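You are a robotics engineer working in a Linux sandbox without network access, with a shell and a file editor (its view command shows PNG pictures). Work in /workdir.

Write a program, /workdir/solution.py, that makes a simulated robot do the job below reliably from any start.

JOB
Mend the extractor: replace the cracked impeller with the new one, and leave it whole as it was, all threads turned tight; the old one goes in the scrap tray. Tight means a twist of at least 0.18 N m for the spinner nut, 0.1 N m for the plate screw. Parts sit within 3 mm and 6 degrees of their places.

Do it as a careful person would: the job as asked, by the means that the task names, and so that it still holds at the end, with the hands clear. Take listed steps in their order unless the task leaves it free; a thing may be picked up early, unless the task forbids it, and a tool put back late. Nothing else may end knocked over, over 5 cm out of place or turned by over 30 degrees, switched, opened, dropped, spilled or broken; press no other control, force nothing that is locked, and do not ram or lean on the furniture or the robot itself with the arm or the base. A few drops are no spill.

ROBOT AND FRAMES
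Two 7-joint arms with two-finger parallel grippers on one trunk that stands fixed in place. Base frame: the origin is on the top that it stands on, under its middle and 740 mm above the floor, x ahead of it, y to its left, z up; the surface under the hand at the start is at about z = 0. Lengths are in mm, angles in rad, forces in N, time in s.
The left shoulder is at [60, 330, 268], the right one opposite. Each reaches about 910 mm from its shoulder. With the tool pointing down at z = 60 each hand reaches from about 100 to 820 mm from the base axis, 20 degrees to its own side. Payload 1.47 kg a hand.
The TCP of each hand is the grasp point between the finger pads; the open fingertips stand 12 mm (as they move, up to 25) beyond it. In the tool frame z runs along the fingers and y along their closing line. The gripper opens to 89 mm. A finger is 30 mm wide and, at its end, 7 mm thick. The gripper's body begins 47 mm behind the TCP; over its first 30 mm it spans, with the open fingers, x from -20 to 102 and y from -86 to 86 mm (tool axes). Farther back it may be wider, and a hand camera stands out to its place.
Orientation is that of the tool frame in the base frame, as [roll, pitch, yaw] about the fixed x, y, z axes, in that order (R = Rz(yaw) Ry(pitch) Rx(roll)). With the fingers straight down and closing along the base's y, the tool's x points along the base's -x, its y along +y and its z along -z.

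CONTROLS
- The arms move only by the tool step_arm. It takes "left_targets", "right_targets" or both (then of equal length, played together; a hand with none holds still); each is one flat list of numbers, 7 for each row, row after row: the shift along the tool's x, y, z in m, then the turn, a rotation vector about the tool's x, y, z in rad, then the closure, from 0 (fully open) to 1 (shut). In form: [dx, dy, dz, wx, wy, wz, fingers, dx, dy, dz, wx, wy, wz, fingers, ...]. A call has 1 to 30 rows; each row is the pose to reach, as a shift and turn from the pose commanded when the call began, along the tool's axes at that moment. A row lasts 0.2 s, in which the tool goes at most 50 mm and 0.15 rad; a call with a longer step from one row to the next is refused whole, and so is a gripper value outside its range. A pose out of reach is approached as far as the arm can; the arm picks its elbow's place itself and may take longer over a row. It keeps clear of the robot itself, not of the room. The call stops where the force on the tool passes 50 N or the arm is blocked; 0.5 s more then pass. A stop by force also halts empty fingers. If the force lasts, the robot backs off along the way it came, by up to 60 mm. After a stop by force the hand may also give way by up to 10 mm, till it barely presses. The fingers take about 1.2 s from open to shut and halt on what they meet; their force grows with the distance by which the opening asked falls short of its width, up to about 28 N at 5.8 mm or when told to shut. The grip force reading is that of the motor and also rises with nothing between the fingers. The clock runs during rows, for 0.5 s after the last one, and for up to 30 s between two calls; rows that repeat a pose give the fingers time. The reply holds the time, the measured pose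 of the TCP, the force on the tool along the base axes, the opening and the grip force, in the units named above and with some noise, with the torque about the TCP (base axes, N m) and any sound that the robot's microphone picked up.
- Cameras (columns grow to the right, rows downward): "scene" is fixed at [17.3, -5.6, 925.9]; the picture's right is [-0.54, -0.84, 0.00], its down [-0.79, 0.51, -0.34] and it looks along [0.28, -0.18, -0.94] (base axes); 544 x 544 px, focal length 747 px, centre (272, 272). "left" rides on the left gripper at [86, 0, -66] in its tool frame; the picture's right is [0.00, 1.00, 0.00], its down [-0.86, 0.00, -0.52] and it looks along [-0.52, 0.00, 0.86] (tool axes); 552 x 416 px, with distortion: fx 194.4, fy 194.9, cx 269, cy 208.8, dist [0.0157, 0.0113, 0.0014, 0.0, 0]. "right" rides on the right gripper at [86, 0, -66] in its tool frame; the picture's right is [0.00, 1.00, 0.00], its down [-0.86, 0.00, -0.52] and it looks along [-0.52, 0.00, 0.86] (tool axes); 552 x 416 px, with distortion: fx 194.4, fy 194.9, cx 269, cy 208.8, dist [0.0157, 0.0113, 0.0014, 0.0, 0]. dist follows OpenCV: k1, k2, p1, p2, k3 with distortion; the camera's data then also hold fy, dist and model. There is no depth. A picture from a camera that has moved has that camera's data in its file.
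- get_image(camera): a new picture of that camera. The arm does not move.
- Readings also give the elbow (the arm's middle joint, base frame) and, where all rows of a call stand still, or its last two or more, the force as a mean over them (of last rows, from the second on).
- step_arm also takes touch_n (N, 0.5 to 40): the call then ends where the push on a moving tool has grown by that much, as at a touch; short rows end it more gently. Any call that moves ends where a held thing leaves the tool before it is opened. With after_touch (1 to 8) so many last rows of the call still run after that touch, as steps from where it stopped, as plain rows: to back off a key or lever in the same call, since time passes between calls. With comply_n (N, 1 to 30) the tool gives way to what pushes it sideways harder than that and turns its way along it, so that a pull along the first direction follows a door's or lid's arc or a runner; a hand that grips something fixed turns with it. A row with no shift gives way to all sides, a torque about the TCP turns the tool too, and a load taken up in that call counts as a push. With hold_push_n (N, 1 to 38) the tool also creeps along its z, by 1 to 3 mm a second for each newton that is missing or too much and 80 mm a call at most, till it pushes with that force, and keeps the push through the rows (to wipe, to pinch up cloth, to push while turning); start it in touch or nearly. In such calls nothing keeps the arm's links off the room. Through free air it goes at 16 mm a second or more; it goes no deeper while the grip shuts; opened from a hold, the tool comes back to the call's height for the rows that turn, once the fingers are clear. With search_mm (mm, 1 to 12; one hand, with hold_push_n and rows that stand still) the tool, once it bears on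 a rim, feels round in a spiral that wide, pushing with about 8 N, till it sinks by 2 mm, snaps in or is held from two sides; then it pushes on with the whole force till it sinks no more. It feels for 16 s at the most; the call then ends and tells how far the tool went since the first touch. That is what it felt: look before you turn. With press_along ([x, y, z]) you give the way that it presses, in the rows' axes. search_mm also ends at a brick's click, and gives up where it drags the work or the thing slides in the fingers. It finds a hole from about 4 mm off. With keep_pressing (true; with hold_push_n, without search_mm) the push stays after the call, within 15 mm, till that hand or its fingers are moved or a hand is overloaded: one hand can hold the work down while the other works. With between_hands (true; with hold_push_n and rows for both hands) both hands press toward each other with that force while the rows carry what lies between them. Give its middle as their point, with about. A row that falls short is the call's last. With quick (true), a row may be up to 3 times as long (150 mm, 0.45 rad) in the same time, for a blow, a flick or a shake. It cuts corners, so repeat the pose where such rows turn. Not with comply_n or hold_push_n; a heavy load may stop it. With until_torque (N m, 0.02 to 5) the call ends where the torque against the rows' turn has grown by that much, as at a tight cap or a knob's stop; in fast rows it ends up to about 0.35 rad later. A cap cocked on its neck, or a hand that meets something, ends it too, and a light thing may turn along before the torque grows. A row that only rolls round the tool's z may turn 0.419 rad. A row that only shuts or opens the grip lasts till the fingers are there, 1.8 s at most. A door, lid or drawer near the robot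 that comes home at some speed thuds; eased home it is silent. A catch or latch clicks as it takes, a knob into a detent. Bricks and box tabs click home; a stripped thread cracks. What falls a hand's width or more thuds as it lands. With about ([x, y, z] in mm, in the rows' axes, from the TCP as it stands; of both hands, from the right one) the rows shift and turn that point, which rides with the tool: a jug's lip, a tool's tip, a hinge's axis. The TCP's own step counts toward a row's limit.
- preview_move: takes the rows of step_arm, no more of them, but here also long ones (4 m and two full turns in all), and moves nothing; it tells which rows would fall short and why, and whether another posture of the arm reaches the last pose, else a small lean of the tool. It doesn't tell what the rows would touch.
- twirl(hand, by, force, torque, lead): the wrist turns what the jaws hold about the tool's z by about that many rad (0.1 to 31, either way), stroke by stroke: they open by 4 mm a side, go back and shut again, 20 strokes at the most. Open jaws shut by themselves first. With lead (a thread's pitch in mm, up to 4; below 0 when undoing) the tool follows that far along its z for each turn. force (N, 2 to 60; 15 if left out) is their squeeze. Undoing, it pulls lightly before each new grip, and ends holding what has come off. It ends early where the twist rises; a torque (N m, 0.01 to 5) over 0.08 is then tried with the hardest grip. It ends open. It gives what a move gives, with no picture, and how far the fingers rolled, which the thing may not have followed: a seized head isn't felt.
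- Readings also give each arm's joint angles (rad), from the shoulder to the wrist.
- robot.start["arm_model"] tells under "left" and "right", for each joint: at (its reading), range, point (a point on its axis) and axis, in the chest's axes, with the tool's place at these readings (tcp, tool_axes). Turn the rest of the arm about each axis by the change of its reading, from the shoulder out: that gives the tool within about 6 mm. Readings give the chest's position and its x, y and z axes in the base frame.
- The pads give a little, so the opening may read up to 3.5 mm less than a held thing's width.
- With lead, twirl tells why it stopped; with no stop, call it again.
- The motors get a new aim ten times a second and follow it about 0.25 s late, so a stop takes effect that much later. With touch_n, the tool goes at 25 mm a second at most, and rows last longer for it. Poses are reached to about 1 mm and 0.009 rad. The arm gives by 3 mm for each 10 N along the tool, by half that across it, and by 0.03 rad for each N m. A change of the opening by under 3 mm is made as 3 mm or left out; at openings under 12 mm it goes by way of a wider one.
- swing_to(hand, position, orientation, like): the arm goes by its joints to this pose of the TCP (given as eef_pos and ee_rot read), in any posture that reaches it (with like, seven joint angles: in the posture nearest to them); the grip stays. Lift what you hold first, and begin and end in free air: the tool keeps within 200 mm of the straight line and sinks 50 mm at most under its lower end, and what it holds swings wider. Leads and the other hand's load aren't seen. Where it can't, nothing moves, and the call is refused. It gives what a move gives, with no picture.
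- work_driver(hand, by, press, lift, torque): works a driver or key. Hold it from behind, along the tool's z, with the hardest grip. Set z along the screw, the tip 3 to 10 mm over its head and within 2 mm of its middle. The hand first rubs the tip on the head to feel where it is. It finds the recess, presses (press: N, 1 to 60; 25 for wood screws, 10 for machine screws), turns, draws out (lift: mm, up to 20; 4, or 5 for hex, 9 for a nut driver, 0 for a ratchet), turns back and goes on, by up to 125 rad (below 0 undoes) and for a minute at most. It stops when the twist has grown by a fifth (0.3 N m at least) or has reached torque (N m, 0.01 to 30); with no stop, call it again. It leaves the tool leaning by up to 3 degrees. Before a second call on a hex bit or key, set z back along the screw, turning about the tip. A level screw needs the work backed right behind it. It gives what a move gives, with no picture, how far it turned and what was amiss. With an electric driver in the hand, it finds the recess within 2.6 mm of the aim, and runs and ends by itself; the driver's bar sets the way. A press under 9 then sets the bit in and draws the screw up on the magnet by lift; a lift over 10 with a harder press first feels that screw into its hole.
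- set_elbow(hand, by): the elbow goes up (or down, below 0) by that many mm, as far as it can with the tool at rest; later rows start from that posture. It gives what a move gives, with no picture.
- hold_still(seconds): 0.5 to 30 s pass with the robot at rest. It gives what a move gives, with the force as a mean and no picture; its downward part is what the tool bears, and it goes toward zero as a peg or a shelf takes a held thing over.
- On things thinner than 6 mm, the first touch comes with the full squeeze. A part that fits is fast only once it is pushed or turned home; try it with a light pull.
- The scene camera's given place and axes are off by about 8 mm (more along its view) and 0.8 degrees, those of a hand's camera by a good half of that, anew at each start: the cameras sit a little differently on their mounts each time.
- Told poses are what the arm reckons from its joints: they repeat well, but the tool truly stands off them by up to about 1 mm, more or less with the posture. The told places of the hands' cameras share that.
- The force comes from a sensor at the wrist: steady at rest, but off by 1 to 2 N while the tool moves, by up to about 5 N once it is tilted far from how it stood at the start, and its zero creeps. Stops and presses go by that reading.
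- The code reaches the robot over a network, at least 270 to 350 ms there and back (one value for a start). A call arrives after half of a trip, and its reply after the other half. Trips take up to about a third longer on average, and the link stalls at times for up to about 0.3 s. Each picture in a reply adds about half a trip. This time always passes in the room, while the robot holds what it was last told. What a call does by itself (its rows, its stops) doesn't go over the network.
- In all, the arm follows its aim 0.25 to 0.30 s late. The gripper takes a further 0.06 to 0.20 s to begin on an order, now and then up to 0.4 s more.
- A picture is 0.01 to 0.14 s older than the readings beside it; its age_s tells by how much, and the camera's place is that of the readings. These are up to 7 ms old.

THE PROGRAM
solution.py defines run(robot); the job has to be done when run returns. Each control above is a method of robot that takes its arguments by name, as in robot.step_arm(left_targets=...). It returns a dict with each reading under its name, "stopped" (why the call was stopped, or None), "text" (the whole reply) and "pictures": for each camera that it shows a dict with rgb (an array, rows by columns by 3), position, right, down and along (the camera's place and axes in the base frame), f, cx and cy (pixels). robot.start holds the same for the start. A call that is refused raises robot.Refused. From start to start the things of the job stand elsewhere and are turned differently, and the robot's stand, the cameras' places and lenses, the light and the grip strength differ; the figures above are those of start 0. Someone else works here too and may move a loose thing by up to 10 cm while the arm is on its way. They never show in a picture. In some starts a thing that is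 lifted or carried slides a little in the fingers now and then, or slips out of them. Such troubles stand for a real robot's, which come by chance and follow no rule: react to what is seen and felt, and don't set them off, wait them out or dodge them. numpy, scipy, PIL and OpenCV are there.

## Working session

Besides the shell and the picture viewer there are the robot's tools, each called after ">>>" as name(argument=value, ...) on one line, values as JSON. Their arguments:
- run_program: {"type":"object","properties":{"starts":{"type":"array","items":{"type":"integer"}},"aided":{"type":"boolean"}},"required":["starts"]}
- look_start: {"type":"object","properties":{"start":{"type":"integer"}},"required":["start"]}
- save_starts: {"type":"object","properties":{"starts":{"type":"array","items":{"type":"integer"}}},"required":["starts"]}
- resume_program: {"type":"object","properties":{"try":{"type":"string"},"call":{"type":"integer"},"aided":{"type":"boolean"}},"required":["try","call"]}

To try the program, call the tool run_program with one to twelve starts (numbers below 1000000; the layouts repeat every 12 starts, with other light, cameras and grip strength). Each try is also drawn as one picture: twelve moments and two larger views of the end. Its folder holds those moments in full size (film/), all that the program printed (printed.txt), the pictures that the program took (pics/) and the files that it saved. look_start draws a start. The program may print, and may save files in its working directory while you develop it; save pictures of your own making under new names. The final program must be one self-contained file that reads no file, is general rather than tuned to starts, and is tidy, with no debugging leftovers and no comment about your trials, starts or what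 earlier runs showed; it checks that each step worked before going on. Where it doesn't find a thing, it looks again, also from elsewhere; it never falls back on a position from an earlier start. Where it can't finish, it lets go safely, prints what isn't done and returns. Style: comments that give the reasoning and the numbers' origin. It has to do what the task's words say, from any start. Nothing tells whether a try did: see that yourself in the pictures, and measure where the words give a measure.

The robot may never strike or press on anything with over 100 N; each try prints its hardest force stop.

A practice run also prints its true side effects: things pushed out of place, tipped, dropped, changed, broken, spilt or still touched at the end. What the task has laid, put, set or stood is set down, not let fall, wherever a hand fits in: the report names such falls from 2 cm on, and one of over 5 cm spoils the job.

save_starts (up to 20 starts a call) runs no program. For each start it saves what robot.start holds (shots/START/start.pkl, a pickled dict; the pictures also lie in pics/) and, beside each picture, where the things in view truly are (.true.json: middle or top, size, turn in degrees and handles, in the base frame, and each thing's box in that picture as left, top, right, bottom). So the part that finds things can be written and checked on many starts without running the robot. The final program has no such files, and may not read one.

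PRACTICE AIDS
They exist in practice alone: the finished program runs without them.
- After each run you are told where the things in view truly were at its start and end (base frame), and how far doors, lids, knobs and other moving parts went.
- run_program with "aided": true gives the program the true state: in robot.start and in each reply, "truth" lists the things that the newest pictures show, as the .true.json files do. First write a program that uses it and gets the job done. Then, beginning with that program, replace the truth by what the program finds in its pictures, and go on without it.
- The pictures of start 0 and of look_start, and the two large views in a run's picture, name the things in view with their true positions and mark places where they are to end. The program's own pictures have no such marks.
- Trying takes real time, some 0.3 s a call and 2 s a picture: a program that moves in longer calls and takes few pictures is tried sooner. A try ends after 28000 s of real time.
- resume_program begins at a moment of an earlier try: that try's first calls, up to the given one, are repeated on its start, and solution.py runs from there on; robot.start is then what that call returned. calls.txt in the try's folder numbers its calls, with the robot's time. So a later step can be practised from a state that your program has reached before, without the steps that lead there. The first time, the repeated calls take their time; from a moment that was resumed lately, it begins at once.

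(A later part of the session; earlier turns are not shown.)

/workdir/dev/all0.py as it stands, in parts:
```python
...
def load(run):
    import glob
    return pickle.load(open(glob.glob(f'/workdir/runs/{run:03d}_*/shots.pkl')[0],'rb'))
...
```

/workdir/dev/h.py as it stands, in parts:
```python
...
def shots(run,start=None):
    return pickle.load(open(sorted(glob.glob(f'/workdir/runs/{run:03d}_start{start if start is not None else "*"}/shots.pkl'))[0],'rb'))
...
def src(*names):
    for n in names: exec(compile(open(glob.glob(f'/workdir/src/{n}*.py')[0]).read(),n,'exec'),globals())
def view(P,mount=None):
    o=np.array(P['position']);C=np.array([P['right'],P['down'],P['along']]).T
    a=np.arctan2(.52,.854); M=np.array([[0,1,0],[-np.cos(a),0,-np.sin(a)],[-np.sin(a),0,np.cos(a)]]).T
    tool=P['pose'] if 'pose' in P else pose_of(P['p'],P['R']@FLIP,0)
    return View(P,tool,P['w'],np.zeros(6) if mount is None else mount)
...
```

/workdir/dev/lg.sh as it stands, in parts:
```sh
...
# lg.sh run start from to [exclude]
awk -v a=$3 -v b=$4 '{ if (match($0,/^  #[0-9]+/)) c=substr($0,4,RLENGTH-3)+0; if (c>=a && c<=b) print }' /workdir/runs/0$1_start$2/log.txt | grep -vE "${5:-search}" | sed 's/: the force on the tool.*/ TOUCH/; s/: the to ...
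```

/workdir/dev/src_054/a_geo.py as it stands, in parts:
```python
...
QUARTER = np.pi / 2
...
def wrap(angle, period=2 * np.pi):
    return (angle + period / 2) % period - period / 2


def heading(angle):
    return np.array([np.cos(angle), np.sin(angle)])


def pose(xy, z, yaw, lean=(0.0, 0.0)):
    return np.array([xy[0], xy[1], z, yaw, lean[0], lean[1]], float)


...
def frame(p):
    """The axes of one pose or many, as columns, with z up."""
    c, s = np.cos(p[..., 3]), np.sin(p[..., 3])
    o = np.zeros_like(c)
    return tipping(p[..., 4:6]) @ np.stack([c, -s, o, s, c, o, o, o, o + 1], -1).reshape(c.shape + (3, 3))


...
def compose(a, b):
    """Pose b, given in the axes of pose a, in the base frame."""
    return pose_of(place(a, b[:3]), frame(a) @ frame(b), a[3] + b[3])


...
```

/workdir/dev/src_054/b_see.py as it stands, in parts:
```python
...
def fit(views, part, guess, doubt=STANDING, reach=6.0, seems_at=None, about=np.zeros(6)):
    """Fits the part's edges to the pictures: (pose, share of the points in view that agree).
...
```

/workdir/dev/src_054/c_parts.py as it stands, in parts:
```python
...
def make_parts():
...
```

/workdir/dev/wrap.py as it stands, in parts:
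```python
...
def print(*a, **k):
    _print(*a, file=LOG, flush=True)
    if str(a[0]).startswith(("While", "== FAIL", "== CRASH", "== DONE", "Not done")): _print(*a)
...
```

```bash
cd /workdir && F='s/: the force on the tool.*/ TOUCH/; s/ J-\?[0-9]*\/-\?[0-9]*\/-\?[0-9]*//; s/(right hand)//; s/(left hand)//; s/^ *//; s/  */ /g'; for s in $(seq 192 201); do echo "--- $s"; awk '/^== STEP 8/{p=1} /^X stands 1/{if(p){print; exit}} p' runs/054_start$s/log.txt | grep -E " (grip|centre_screws|lift|lower|seat_plate|wiggle) |X stands 1" | sed "$F" | cut -c1-110 | grep -vE "lift n5|w8[89]" | cut -d' ' -f3-; done
```

```text
--- 192
l grip n1 (420.7 339.5 20.8 y30.3 l-0.0,0.0) F[-0.1 0.2 0.9] Mz0.05 w81.8 
l centre_screws n86 (421.1 339.8 20.6 y30.3 l0.0,-0.1) F[ 0.2 0.6 -0.5] Mz-0.01 w81.8 
l lift n10 t7 (420.9 339.3 44.7 y30.3 l-0.0,0.0) F[ 0.4 0.6 -1.6] Mz0.00 w81.8 
l lower n5 t3 (218.6 -173.7 80.1 y-55.4 l-0.1,0.1) F[ 0.3 1.8 -4. ] Mz-0.02 w81.8 row 3 TOUCH
l seat_plate n5 h3 (219.1 -174.2 81.3 y-55.4 l-0.1,0.0) F[-0.2 2. 2.5] Mz0.02 w81.8 
l seat_plate n5 h3 (219.6 -173.9 76.5 y-55.5 l-0.1,-0.1) F[-2.2 1.5 -1.2] Mz-0.03 w81.8 
l lower n2 t3 (220.2 -173.8 72.3 y-55.4 l-0.1,0.0) F[ 0.8 0.9 -0.1] Mz-0.02 w81.8 row 2 TOUCH
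1 True
--- 193
r grip n1 (520.3 -439.4 22.3 y-42.0 l5.1,-4.6) F[ 0.3 -1.7 1.1] Mz0.00 w82.1 
r centre_screws n86 (520.1 -439.6 22.1 y-42.0 l5.1,-4.6) F[ 0.3 -2. 0.4] Mz-0.02 w82.1 
r lift n10 t7 (520.4 -439.7 46.2 y-42.0 l5.0,-4.7) F[ 0.1 -1.8 -1. ] Mz-0.03 w82.1 
r lower n5 t3 (164.3 -155.5 73.7 y17.3 l6.6,2.0) F[-0.7 -2.1 0.3] Mz0.01 w82.1 row 5 TOUCH
1 True
--- 194
r grip n1 (499.8 -380.4 21.0 y22.0 l-0.0,-0.0) F[-0.3 -0.5 -0.8] Mz-0.01 w81.9 
r centre_screws n86 (499.6 -379.9 20.9 y22.0 l0.0,-0.0) F[-1. -0.6 -0.4] Mz0.02 w81.9 
r lift n10 t7 (499.9 -380.3 44.4 y22.0 l-0.0,0.1) F[-0.4 -0.5 -1.8] Mz0.00 w81.9 
r lower n5 t3 (177.4 -93.9 72.8 y60.7 l0.2,0.2) F[-0.7 -1. -0.3] Mz0.04 w81.9 row 5 TOUCH
1 True
--- 195
l grip n1 (299.4 299.0 21.0 y-6.9 l-0.0,-0.1) F[ 0.8 0.4 -0.2] Mz0.00 w82.1 
l centre_screws n86 (299.6 299.1 20.9 y-6.9 l0.0,0.0) F[1. 0.9 0.2] Mz-0.01 w82.1 
l lift n10 t7 (299.0 298.5 44.5 y-6.9 l0.0,0.0) F[ 0.7 0.2 -1.6] Mz0.00 w82.1 
l lower n5 t3 (163.4 -142.6 78.7 y-51.0 l0.1,0.1) F[ 0.4 0.2 -7.6] Mz-0.01 w82.1 row 4 TOUCH
l seat_plate n5 h3 (163.8 -144.0 72.7 y-50.9 l-0.2,0.1) F[0.9 2.3 4.3] Mz-0.01 w82.1 
l lower n1 t3 (163.7 -144.1 72.7 y-50.9 l-0.2,0.1) F[0.7 0.7 0.3] Mz0.01 w82.1 row 1 TOUCH
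1 True
--- 196
l grip n1 (200.4 540.6 20.6 y85.0 l0.0,-0.1) F[ 0.2 0. -0.7] Mz-0.02 w81.9 
l centre_screws n86 (200.7 541.5 20.5 y85.0 l0.1,-0.1) F[-0.9 -0.8 0.5] Mz-0.03 w81.9 
l lift n10 t7 (200.3 540.4 44.3 y85.0 l0.0,-0.1) F[-0.9 -0.1 -1.9] Mz-0.01 w81.9 
l lower n5 t3 (256.4 -63.6 72.5 y-80.3 l0.0,0.2) F[-0.1 -0.4 -0.4] Mz0.02 w81.9 row 5 TOUCH
1 False
--- 197
r grip n1 (399.4 -519.8 20.6 y-57.6 l-0.2,-0.0) F[ 0.4 -0.7 -0.1] Mz0.00 w82.1 
r centre_screws n86 (400.0 -520.0 20.8 y-57.7 l-0.1,0.0) F[ 0.1 -0.5 -0.1] Mz0.03 w82.1 
r lift n10 t7 (399.1 -520.0 43.9 y-57.7 l-0.1,0.0) F[ 0.2 -0.3 -1.5] Mz-0.01 w82.1 
r lower n5 t3 (251.5 -46.4 72.8 y27.7 l0.1,-0.2) F[-0.1 -1.1 1.1] Mz0.02 w82.1 row 5 TOUCH
1 False
--- 198
r grip n1 (361.1 -499.6 20.7 y-29.5 l0.0,0.0) F[-0.8 0.5 1.3] Mz-0.05 w82.0 
r centre_screws n86 (360.6 -500.0 20.5 y-29.5 l0.0,0.1) F[-0.5 0.4 0.3] Mz0.04 w82.0 
r lift n10 t7 (361.0 -499.9 44.2 y-29.5 l0.0,0.1) F[-0.4 0.2 -1.3] Mz0.00 w82.0 
r lower n5 t3 (176.1 -45.9 72.9 y12.5 l-0.2,-0.1) F[-0.4 0.1 -1.3] Mz0.02 w82.0 row 5 TOUCH
1 False
--- 199
l grip n1 (480.7 419.8 20.7 y40.9 l0.1,0.1) F[-0.1 -0.3 1.1] Mz-0.03 w82.1 
l centre_screws n86 (479.7 419.8 20.5 y40.8 l0.1,0.1) F[ 0.3 -0.5 1.2] Mz-0.04 w82.1 
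l lift n10 t7 (480.2 420.0 44.7 y40.9 l0.1,0.1) F[-0.1 0. -0.6] Mz-0.01 w82.1 
l lower n5 t3 (162.0 118.6 72.9 y-50.0 l-0.2,0.2) F[ 0.2 -0.2 0.7] Mz0.00 w82.1 row 5 TOUCH
1 True
--- 200
r grip n1 (399.6 -520.8 20.9 y-57.9 l-0.0,0.2) F[-0.6 0.3 4.5] Mz-0.09 w81.9 
r centre_screws n86 (399.1 -520.0 20.5 y-58.4 l-0.0,0.2) F[0.2 0.2 0.5] Mz0.03 w81.9 
r lift n10 t7 (399.0 -520.7 44.4 y-58.4 l0.0,0.1) F[ 0.4 0. -1. ] Mz0.02 w81.9 
r lower n5 t3 (190.6 -131.8 73.5 y96.1 l-0.3,0.1) F[ 0.6 -0.1 -0.8] Mz0.01 w81.9 row 5 TOUCH
1 True
--- 201
l grip n1 (179.7 600.6 20.8 y66.3 l0.3,0.1) F[-0.3 -0.1 1.1] Mz0.03 w82.1 
l centre_screws n86 (179.8 600.8 20.8 y66.4 l0.3,0.1) F[-0.7 -0.1 0.7] Mz-0.04 w82.1 
l lift n10 t7 (179.9 600.1 44.5 y66.3 l0.1,0.1) F[-0.3 0.3 -1.2] Mz-0.01 w82.1 
l lower n4 t3 (169.9 110.8 72.8 y-49.9 l-0.3,0.0) F[-0.4 0.3 0.3] Mz-0.01 w82.1 row 4 TOUCH
1 True
```

```bash
cd /workdir && cat > dev/e103.py <<'E'
import h; from h import *
h.src('a','b','c','d'); from h import *
import re
parts={p.name:p for p in make_parts()}
out=[]
for f in sorted(glob.glob('/workdir/runs/0[45]*_start*/shots.pkl')):
    run,st=map(int,re.findall(r'(\d+)_start(\d+)',f)[0])
    if run<42: continue
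    try: S=pickle.load(open(f,'rb'))
    except Exception: continue
    for k,P in enumerate(S):
        if not P.get('truth') or P.get('load')!='plate' or 'bring_square' not in P['who']: continue
        Q=[q for q in S[max(0,k-4):k] if q['load'] is None and 'bring_square' in q['who'] and abs(q['pose'][2]-140)<3 and q['cam']==P['cam']]
        if not Q: continue
        Q=Q[0]
        def tr(P,n): return next((t for t in P['truth'] if t['name']==n and 'centre' in t),None)
        th,tp,tn=tr(Q,'fan housing'),tr(P,'inlet plate'),tr(Q,'spinner nut')
        if not(th and tp) or tp['tilt']>1: continue
        y=np.radians(th['yaw']); c=np.array(th['centre'][:2])-17*heading(y+QUARTER)
        if tn: c=(c+tn['centre'][:2])/2
        H,s1=fit([view(Q,Q['mount'])],parts['housing'],pose(c,0,y))
        g=compose(P['pose'],P['held']); part=parts['plate']; grip=pose((0,0),part.grip_height,-P['held'][3])
        L,s2=fit([view(P,P['mount'])],part,g,part.play*[1,1,1,1,0,0],10,about=grip)
        cs=[t['centre'][:2] for t in P['truth'] if t['name']=='plate screw' and 'centre' in t]
        R=frame(pose((0,0),0,P['pose'][3]))[:2,:2]
        eh=(H[:2]-c)@R; ep=(L[:2]-tp['centre'][:2])@R
        so=(np.mean(cs,0)-tp['centre'][:2])@R if len(cs)==2 else [np.nan]*2
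        out.append(np.r_[eh,ep,ep-eh,np.degrees(wrap(L[3]-H[3]-np.radians(tp['yaw']-th['yaw']),QUARTER)),L[2]-tp['foot_top_z'][0],so, (L-g)[:2]@R]); print(run,st,P['cam'][0],out[-1],'%.2f %.2f'%(s1,s2))
out=np.array(out); print(np.nanmean(out,0)); print(np.nanstd(out,0))
E
cd dev && timeout 550 python3 e103.py | tail -60
```

```text
49 171 r [-0.07  1.9  -0.8   1.55 -0.74 -0.35  0.91 -1.57  0.1   0.49 -0.35  0.24] 0.97 0.92
49 171 r [-0.06  1.9  -0.62  1.41 -0.56 -0.49  0.91 -1.48 -0.49  0.1  -0.08  0.17] 0.97 0.90
49 171 r [-1.79  0.62 -1.69  1.4   0.1   0.78  0.86  0.6   0.42 -0.27 -0.54  0.76] 0.97 0.85
49 172 l [ 0.43 -0.75 -1.57 -0.87 -2.   -0.12  0.16 -0.27  0.    0.   -0.18 -0.51] 1.00 0.88
49 172 l [ 0.43 -0.75 -1.05 -0.12 -1.48  0.62  0.17 -0.17  0.41  1.04 -0.19 -0.61] 1.00 0.88
49 172 l [-0.27  0.82 -0.09  0.57  0.18 -0.24 -0.12  0.52  0.44 -0.55  0.85  0.86] 1.00 0.92
49 173 r [ 0.18 -0.41  0.52  0.14  0.34  0.55  0.5   0.07  1.    1.23  0.59 -0.33] 1.00 0.95
49 173 r [ 0.18 -0.41  0.08  0.46 -0.1   0.86  0.51  0.04  0.54 -0.84  0.42 -0.44] 1.00 0.94
49 173 r [-0.25 -0.37 -0.36 -0.66 -0.12 -0.28  0.38 -0.03 -0.21 -0.45  0.55 -0.51] 1.00 0.95
49 174 r [-0.83  0.21 -0.06 -0.78  0.77 -0.99  0.53  0.12  0.43  0.25 -0.92 -0.41] 0.99 0.90
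49 174 r [-0.83  0.21 -0.12  0.03  0.7  -0.18  0.51  0.34  0.87  0.49 -0.9  -0.36] 0.99 0.92
49 174 r [-0.52  0.68 -0.36 -0.15  0.16 -0.83 -0.16  0.09  0.84 -1.14 -0.89 -0.58] 0.99 0.92
49 174 r [-1.45 -0.22 -0.1  -0.32  1.35 -0.1  -0.38 -0.34  1.89  1.71  0.44 -0.45] 0.99 0.92
49 174 r [-1.45 -0.23  0.58 -0.86  2.03 -0.64 -0.52  0.02  2.4   0.86  0.1  -0.93] 0.99 0.92
49 174 r [-1.26  0.74 -1.27  0.19 -0.01 -0.55 -0.28  0.99  1.7   1.27 -0.27 -0.48] 0.99 0.92
49 175 l [ 0.83  0.33  0.31 -0.47 -0.52 -0.8  -0.24 -0.13 -0.71 -0.05 -0.03 -0.53] 1.00 0.92
49 175 l [ 0.83  0.33 -0.05 -0.32 -0.88 -0.65 -0.25 -0.16 -0.65 -0.76 -0.26 -0.22] 1.00 0.94
49 175 l [-0.34  0.83 -0.13  0.35  0.21 -0.47  0.07 -0.13  0.07 -0.7  -0.82  1.04] 1.00 0.93
49 176 r [ 0.8   0.15 -0.84  0.07 -1.64 -0.09  0.12 -0.09  0.69  0.15 -0.44  0.11] 1.00 0.93
49 176 r [ 0.8   0.15 -0.75 -0.34 -1.55 -0.49  0.12 -0.15 -0.69 -0.15 -0.47  0.25] 1.00 0.90
49 176 r [-0.59 -0.56 -1.17 -0.41 -0.58  0.15 -0.39  0.02 -0.5  -0.    0.13 -0.27] 1.00 0.93
49 177 l [-1.32  0.92 -2.18  0.33 -0.85 -0.59  0.57 -1.04  0.37  0.6  -0.39 -0.09] 1.00 0.92
49 177 l [-1.32  0.92 -1.99  0.37 -0.66 -0.54  0.58 -1.1  -0.37 -0.6  -0.32  0.03] 1.00 0.92
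49 177 l [ 0.11 -1.61  0.15 -1.8   0.03 -0.19 -0.15 -0.81  1.19 -0.92  1.46 -0.84] 1.00 0.93
49 177 l [-0.92  0.94 -1.68  1.02 -0.77  0.08  0.87 -1.21 -0.24  0.97  0.13 -0.03] 0.99 0.90
49 177 l [-0.92  0.94 -1.82  0.7  -0.9  -0.24  0.9  -1.06  0.12 -0.49  0.08 -0.05] 0.99 0.92
49 177 l [-0.17 -1.3  -0.03 -0.56  0.15  0.74  0.61 -1.26  0.7   0.09  1.57 -0.78] 0.99 0.93
49 178 l [-0.21 -0.66 -1.44  0.32 -1.23  0.98  0.21 -1.09  0.99 -0.52  0.2  -0.17] 0.97 0.90
49 178 l [-0.21 -0.66 -1.24  0.31 -1.03  0.97  0.21 -1.06  0.99 -0.52  0.22  0.06] 0.97 0.92
49 178 l [-0.68  0.13 -1.39  0.05 -0.71 -0.08 -0.22 -1.2   0.04  0.71  0.46  0.77] 0.97 0.92
49 179 l [ 0.69  0.83  0.32 -1.01 -0.37 -1.85  0.64 -0.35  0.18 -0.68 -0.69 -0.6 ] 0.94 0.92
49 179 l [ 0.69  0.84  0.3  -0.38 -0.39 -1.21  0.64 -0.35 -0.25 -0.43 -0.68 -0.96] 0.94 0.92
49 179 l [-0.58  0.91 -0.27  0.33  0.32 -0.58  0.49  0.58 -0.37 -0.34 -1.26  0.9 ] 0.94 0.92
49 179 l [ 0.7   0.06  0.28 -0.56 -0.41 -0.62 -0.28 -0.44 -0.18  0.68 -0.2  -0.73] 0.95 0.92
49 179 l [ 0.7   0.06  0.2  -0.89 -0.5  -0.95 -0.29  0.05 -0.25 -0.43 -0.29 -0.78] 0.95 0.92
49 179 l [ 0.15  0.68  0.08  0.22 -0.07 -0.46  0.05 -0.06  1.04 -0.4  -0.79  0.77] 0.95 0.92
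51 160 l [-0.06  1.65 -0.64  1.   -0.57 -0.64  0.15  0.22  0.38 -1.05  1.35  1.29] 1.00 0.92
51 186 r [-0.86 -0.27 -0.55 -0.4   0.31 -0.13 -0.13 -0.22  0.99 -0.15 -0.5  -0.64] 0.99 0.93
51 188 r [-1.29  1.02 -2.1   0.6  -0.81 -0.42 -0.15 -0.51  0.5   1.   -0.55  0.41] 1.00 0.93
51 189 l [ 0.78 -0.67  0.6   0.01 -0.18  0.68 -0.11  0.11 -1.49  0.53  0.74  0.14] 0.99 0.94
52 185 r [-0.92  0.07 -1.26 -0.25 -0.34 -0.32 -0.18  0.45  0.66  0.24 -0.71 -0.65] 1.00 0.87
52 186 r [-0.47 -0.12 -1.09 -0.05 -0.61  0.07  0.05 -0.46  0.91 -0.64 -0.84 -0.17] 0.97 0.93
52 188 r [-1.04  0.27 -1.5   0.96 -0.46  0.69 -0.25 -1.14  0.5   2.   -0.34  0.38] 1.00 0.94
52 189 l [ 0.65 -0.57  0.41 -0.62 -0.25 -0.05  0.61 -0.12 -0.21 -1.1   0.69 -0.08] 1.00 0.93
53 185 r [-0.75  0.29 -0.98 -0.21 -0.23 -0.5   0.15 -0.08  0.21  0.45 -0.15 -0.64] 1.00 0.92
53 186 r [-0.86 -0.25 -0.87 -0.02 -0.01  0.23 -0.01  0.41  0.    0.   -0.15 -0.38] 0.99 0.92
53 188 r [-1.29  0.98 -2.09  0.42 -0.79 -0.56 -0.39 -0.35 -0.   -0.5  -0.17  0.2 ] 1.00 0.94
53 189 l [ 0.47 -0.41  1.34 -0.47  0.86 -0.06 -0.36 -0.75  0.4  -0.31  1.58 -0.34] 0.99 0.93
54 192 l [-1.06 -0.16 -0.84 -0.74  0.22 -0.58  0.14 -0.12  0.    0.    0.51 -0.52] 0.97 0.94
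54 193 r [-0.44  0.35 -1.1   0.1  -0.65 -0.25  0.39  0.15 -0.33  0.63  0.07  0.23] 0.84 0.93
54 194 r [-0.48  0.28 -1.35 -0.27 -0.87 -0.55 -0.11  0.87 -0.19 -0.68 -0.1  -0.11] 1.00 0.85
54 195 l [-0.25 -0.8  -0.94 -1.03 -0.69 -0.24  0.65 -0.57  0.39 -0.31  0.   -1.04] 0.96 0.92
54 196 l [-1.3  -0.21 -2.29  0.17 -0.99  0.38  0.34 -0.19  0.    0.   -1.89  0.48] 0.99 0.95
54 197 r [-1.3   0.56 -1.61  0.05 -0.31 -0.51  0.81  0.26 -0.44  0.23  0.67  0.03] 0.99 0.90
54 198 r [-0.67 -0.79 -0.06 -1.04  0.62 -0.25 -0.16  0.18  1.36 -0.81 -0.59 -0.4 ] 0.97 0.92
54 199 l [-1.52 -2.09 -1.15 -1.31  0.36  0.78 -0.08 -0.35  0.32  0.38  1.   -1.24] 0.96 0.93
54 200 r [-1.45  0.98 -1.33  0.38  0.13 -0.6  -0.15  0.51  0.39 -1.05 -0.65  0.18] 1.00 0.92
54 201 l [-0.68 -1.74 -0.31 -1.51  0.37  0.23  0.03  0.19  0.38 -0.32  0.   -1.23] 1.00 0.95
[-0.42  0.02 -0.73 -0.13 -0.31 -0.15  0.07 -0.05  0.12 -0.03 -0.1  -0.12]
[0.69 0.75 0.74 0.63 0.66 0.56 0.4  0.58 0.7  0.74 0.68 0.55]
```

```bash
cd /workdir; ls; ls src dev | head -200; wc -l src/*.py; cat build.sh
```

```text
__pycache__
build.sh
dev
lay.py
log.txt
m6l.npy
m6r.npy
m_scene.png
mont.py
p.sh
pics
runs
shots
solution.py
src
start0
t.py
tab.py
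v1.png
v2.png
dev:
a.png
all0.py
cam0.py
dry.py
e1.py
e10.py
e100.py
e101.py
e102.py
e103.py
e11.py
e12.py
e13.py
e14.py
e15.py
e16.py
e17.py
e18.py
e19.py
e2.py
e20.py
e21.py
e22.py
e23.py
e24.py
e25.py
e26.py
e27.py
e28.py
e29.py
e3.py
e30.py
e31.py
e32.py
e33.py
e34.py
e35.py
e36.py
e37.py
e38.py
e39.py
e4.py
e40.py
e41.py
e42.py
e43.py
e44.py
e45.py
e46.py
e47.py
e48.py
e49.py
e5.py
e50.py
e6.py
e60.py
e7.py
e70.py
e71.py
e72.py
e73.py
e74.py
e75.py
e76.py
e8.py
e80.py
e81.py
e82.py
e83.py
e84.py
e85.py
e86.py
e87.py
e88.py
e89.py
e9.py
e90.py
e91.py
e92.py
e93.py
e94.py
e95.py
e96.py
e97.py
ed.py
fit0.py
h.py
jumps.py
kin0.py
lg.sh
lib0.py
m33.pkl
m34.pkl
p1.py
p2.py
p3.py
p4.py
p5.py
p6.py
p70.py
p71.py
pecks.pkl
probes
src_035
src_039
src_042
src_046
src_047
src_049
src_050
src_054
v1.png
v1.py
v2.png
wrap.py
x_full.py
x_jam.py
x_rest.py
x_right.py
x_seat.py
x_seat2.py
x_seat3.py
x_seat4.py
x_seat5.py

src:
a_geo.py
b_see.py
c_parts.py
d_room.py
e_arm.py
f_hands.py
g_job.py
    99 src/a_geo.py
   291 src/b_see.py
    50 src/c_parts.py
   286 src/d_room.py
   173 src/e_arm.py
   278 src/f_hands.py
   799 src/g_job.py
  1976 total
#!/bin/bash
# build.sh final | build.sh STOP [run start step]
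cd /workdir
if [ "$1" = final ]; then cat src/*.py > solution.py; else
cat src/*.py dev/wrap.py > solution.py
echo "STOP = ${1:-99}" >> solution.py
if [ -n "$2" ]; then python3 - "$2" "$3" "$4" >> solution.py <<'P'
import sys,pickle
r,s,k=map(int,sys.argv[1:4]); c,b=pickle.load(open(f'/workdir/runs/{r:03d}_start{s}/snaps.pkl','rb'))[k]
print('RESUME =',(b,k)); print('call',c,file=sys.stderr)
P
else echo "RESUME = None" >> solution.py; fi; fi
python3 -m pyflakes solution.py 2>/dev/null; python3 -c "import ast;ast.parse(open('/workdir/solution.py').read())"
```

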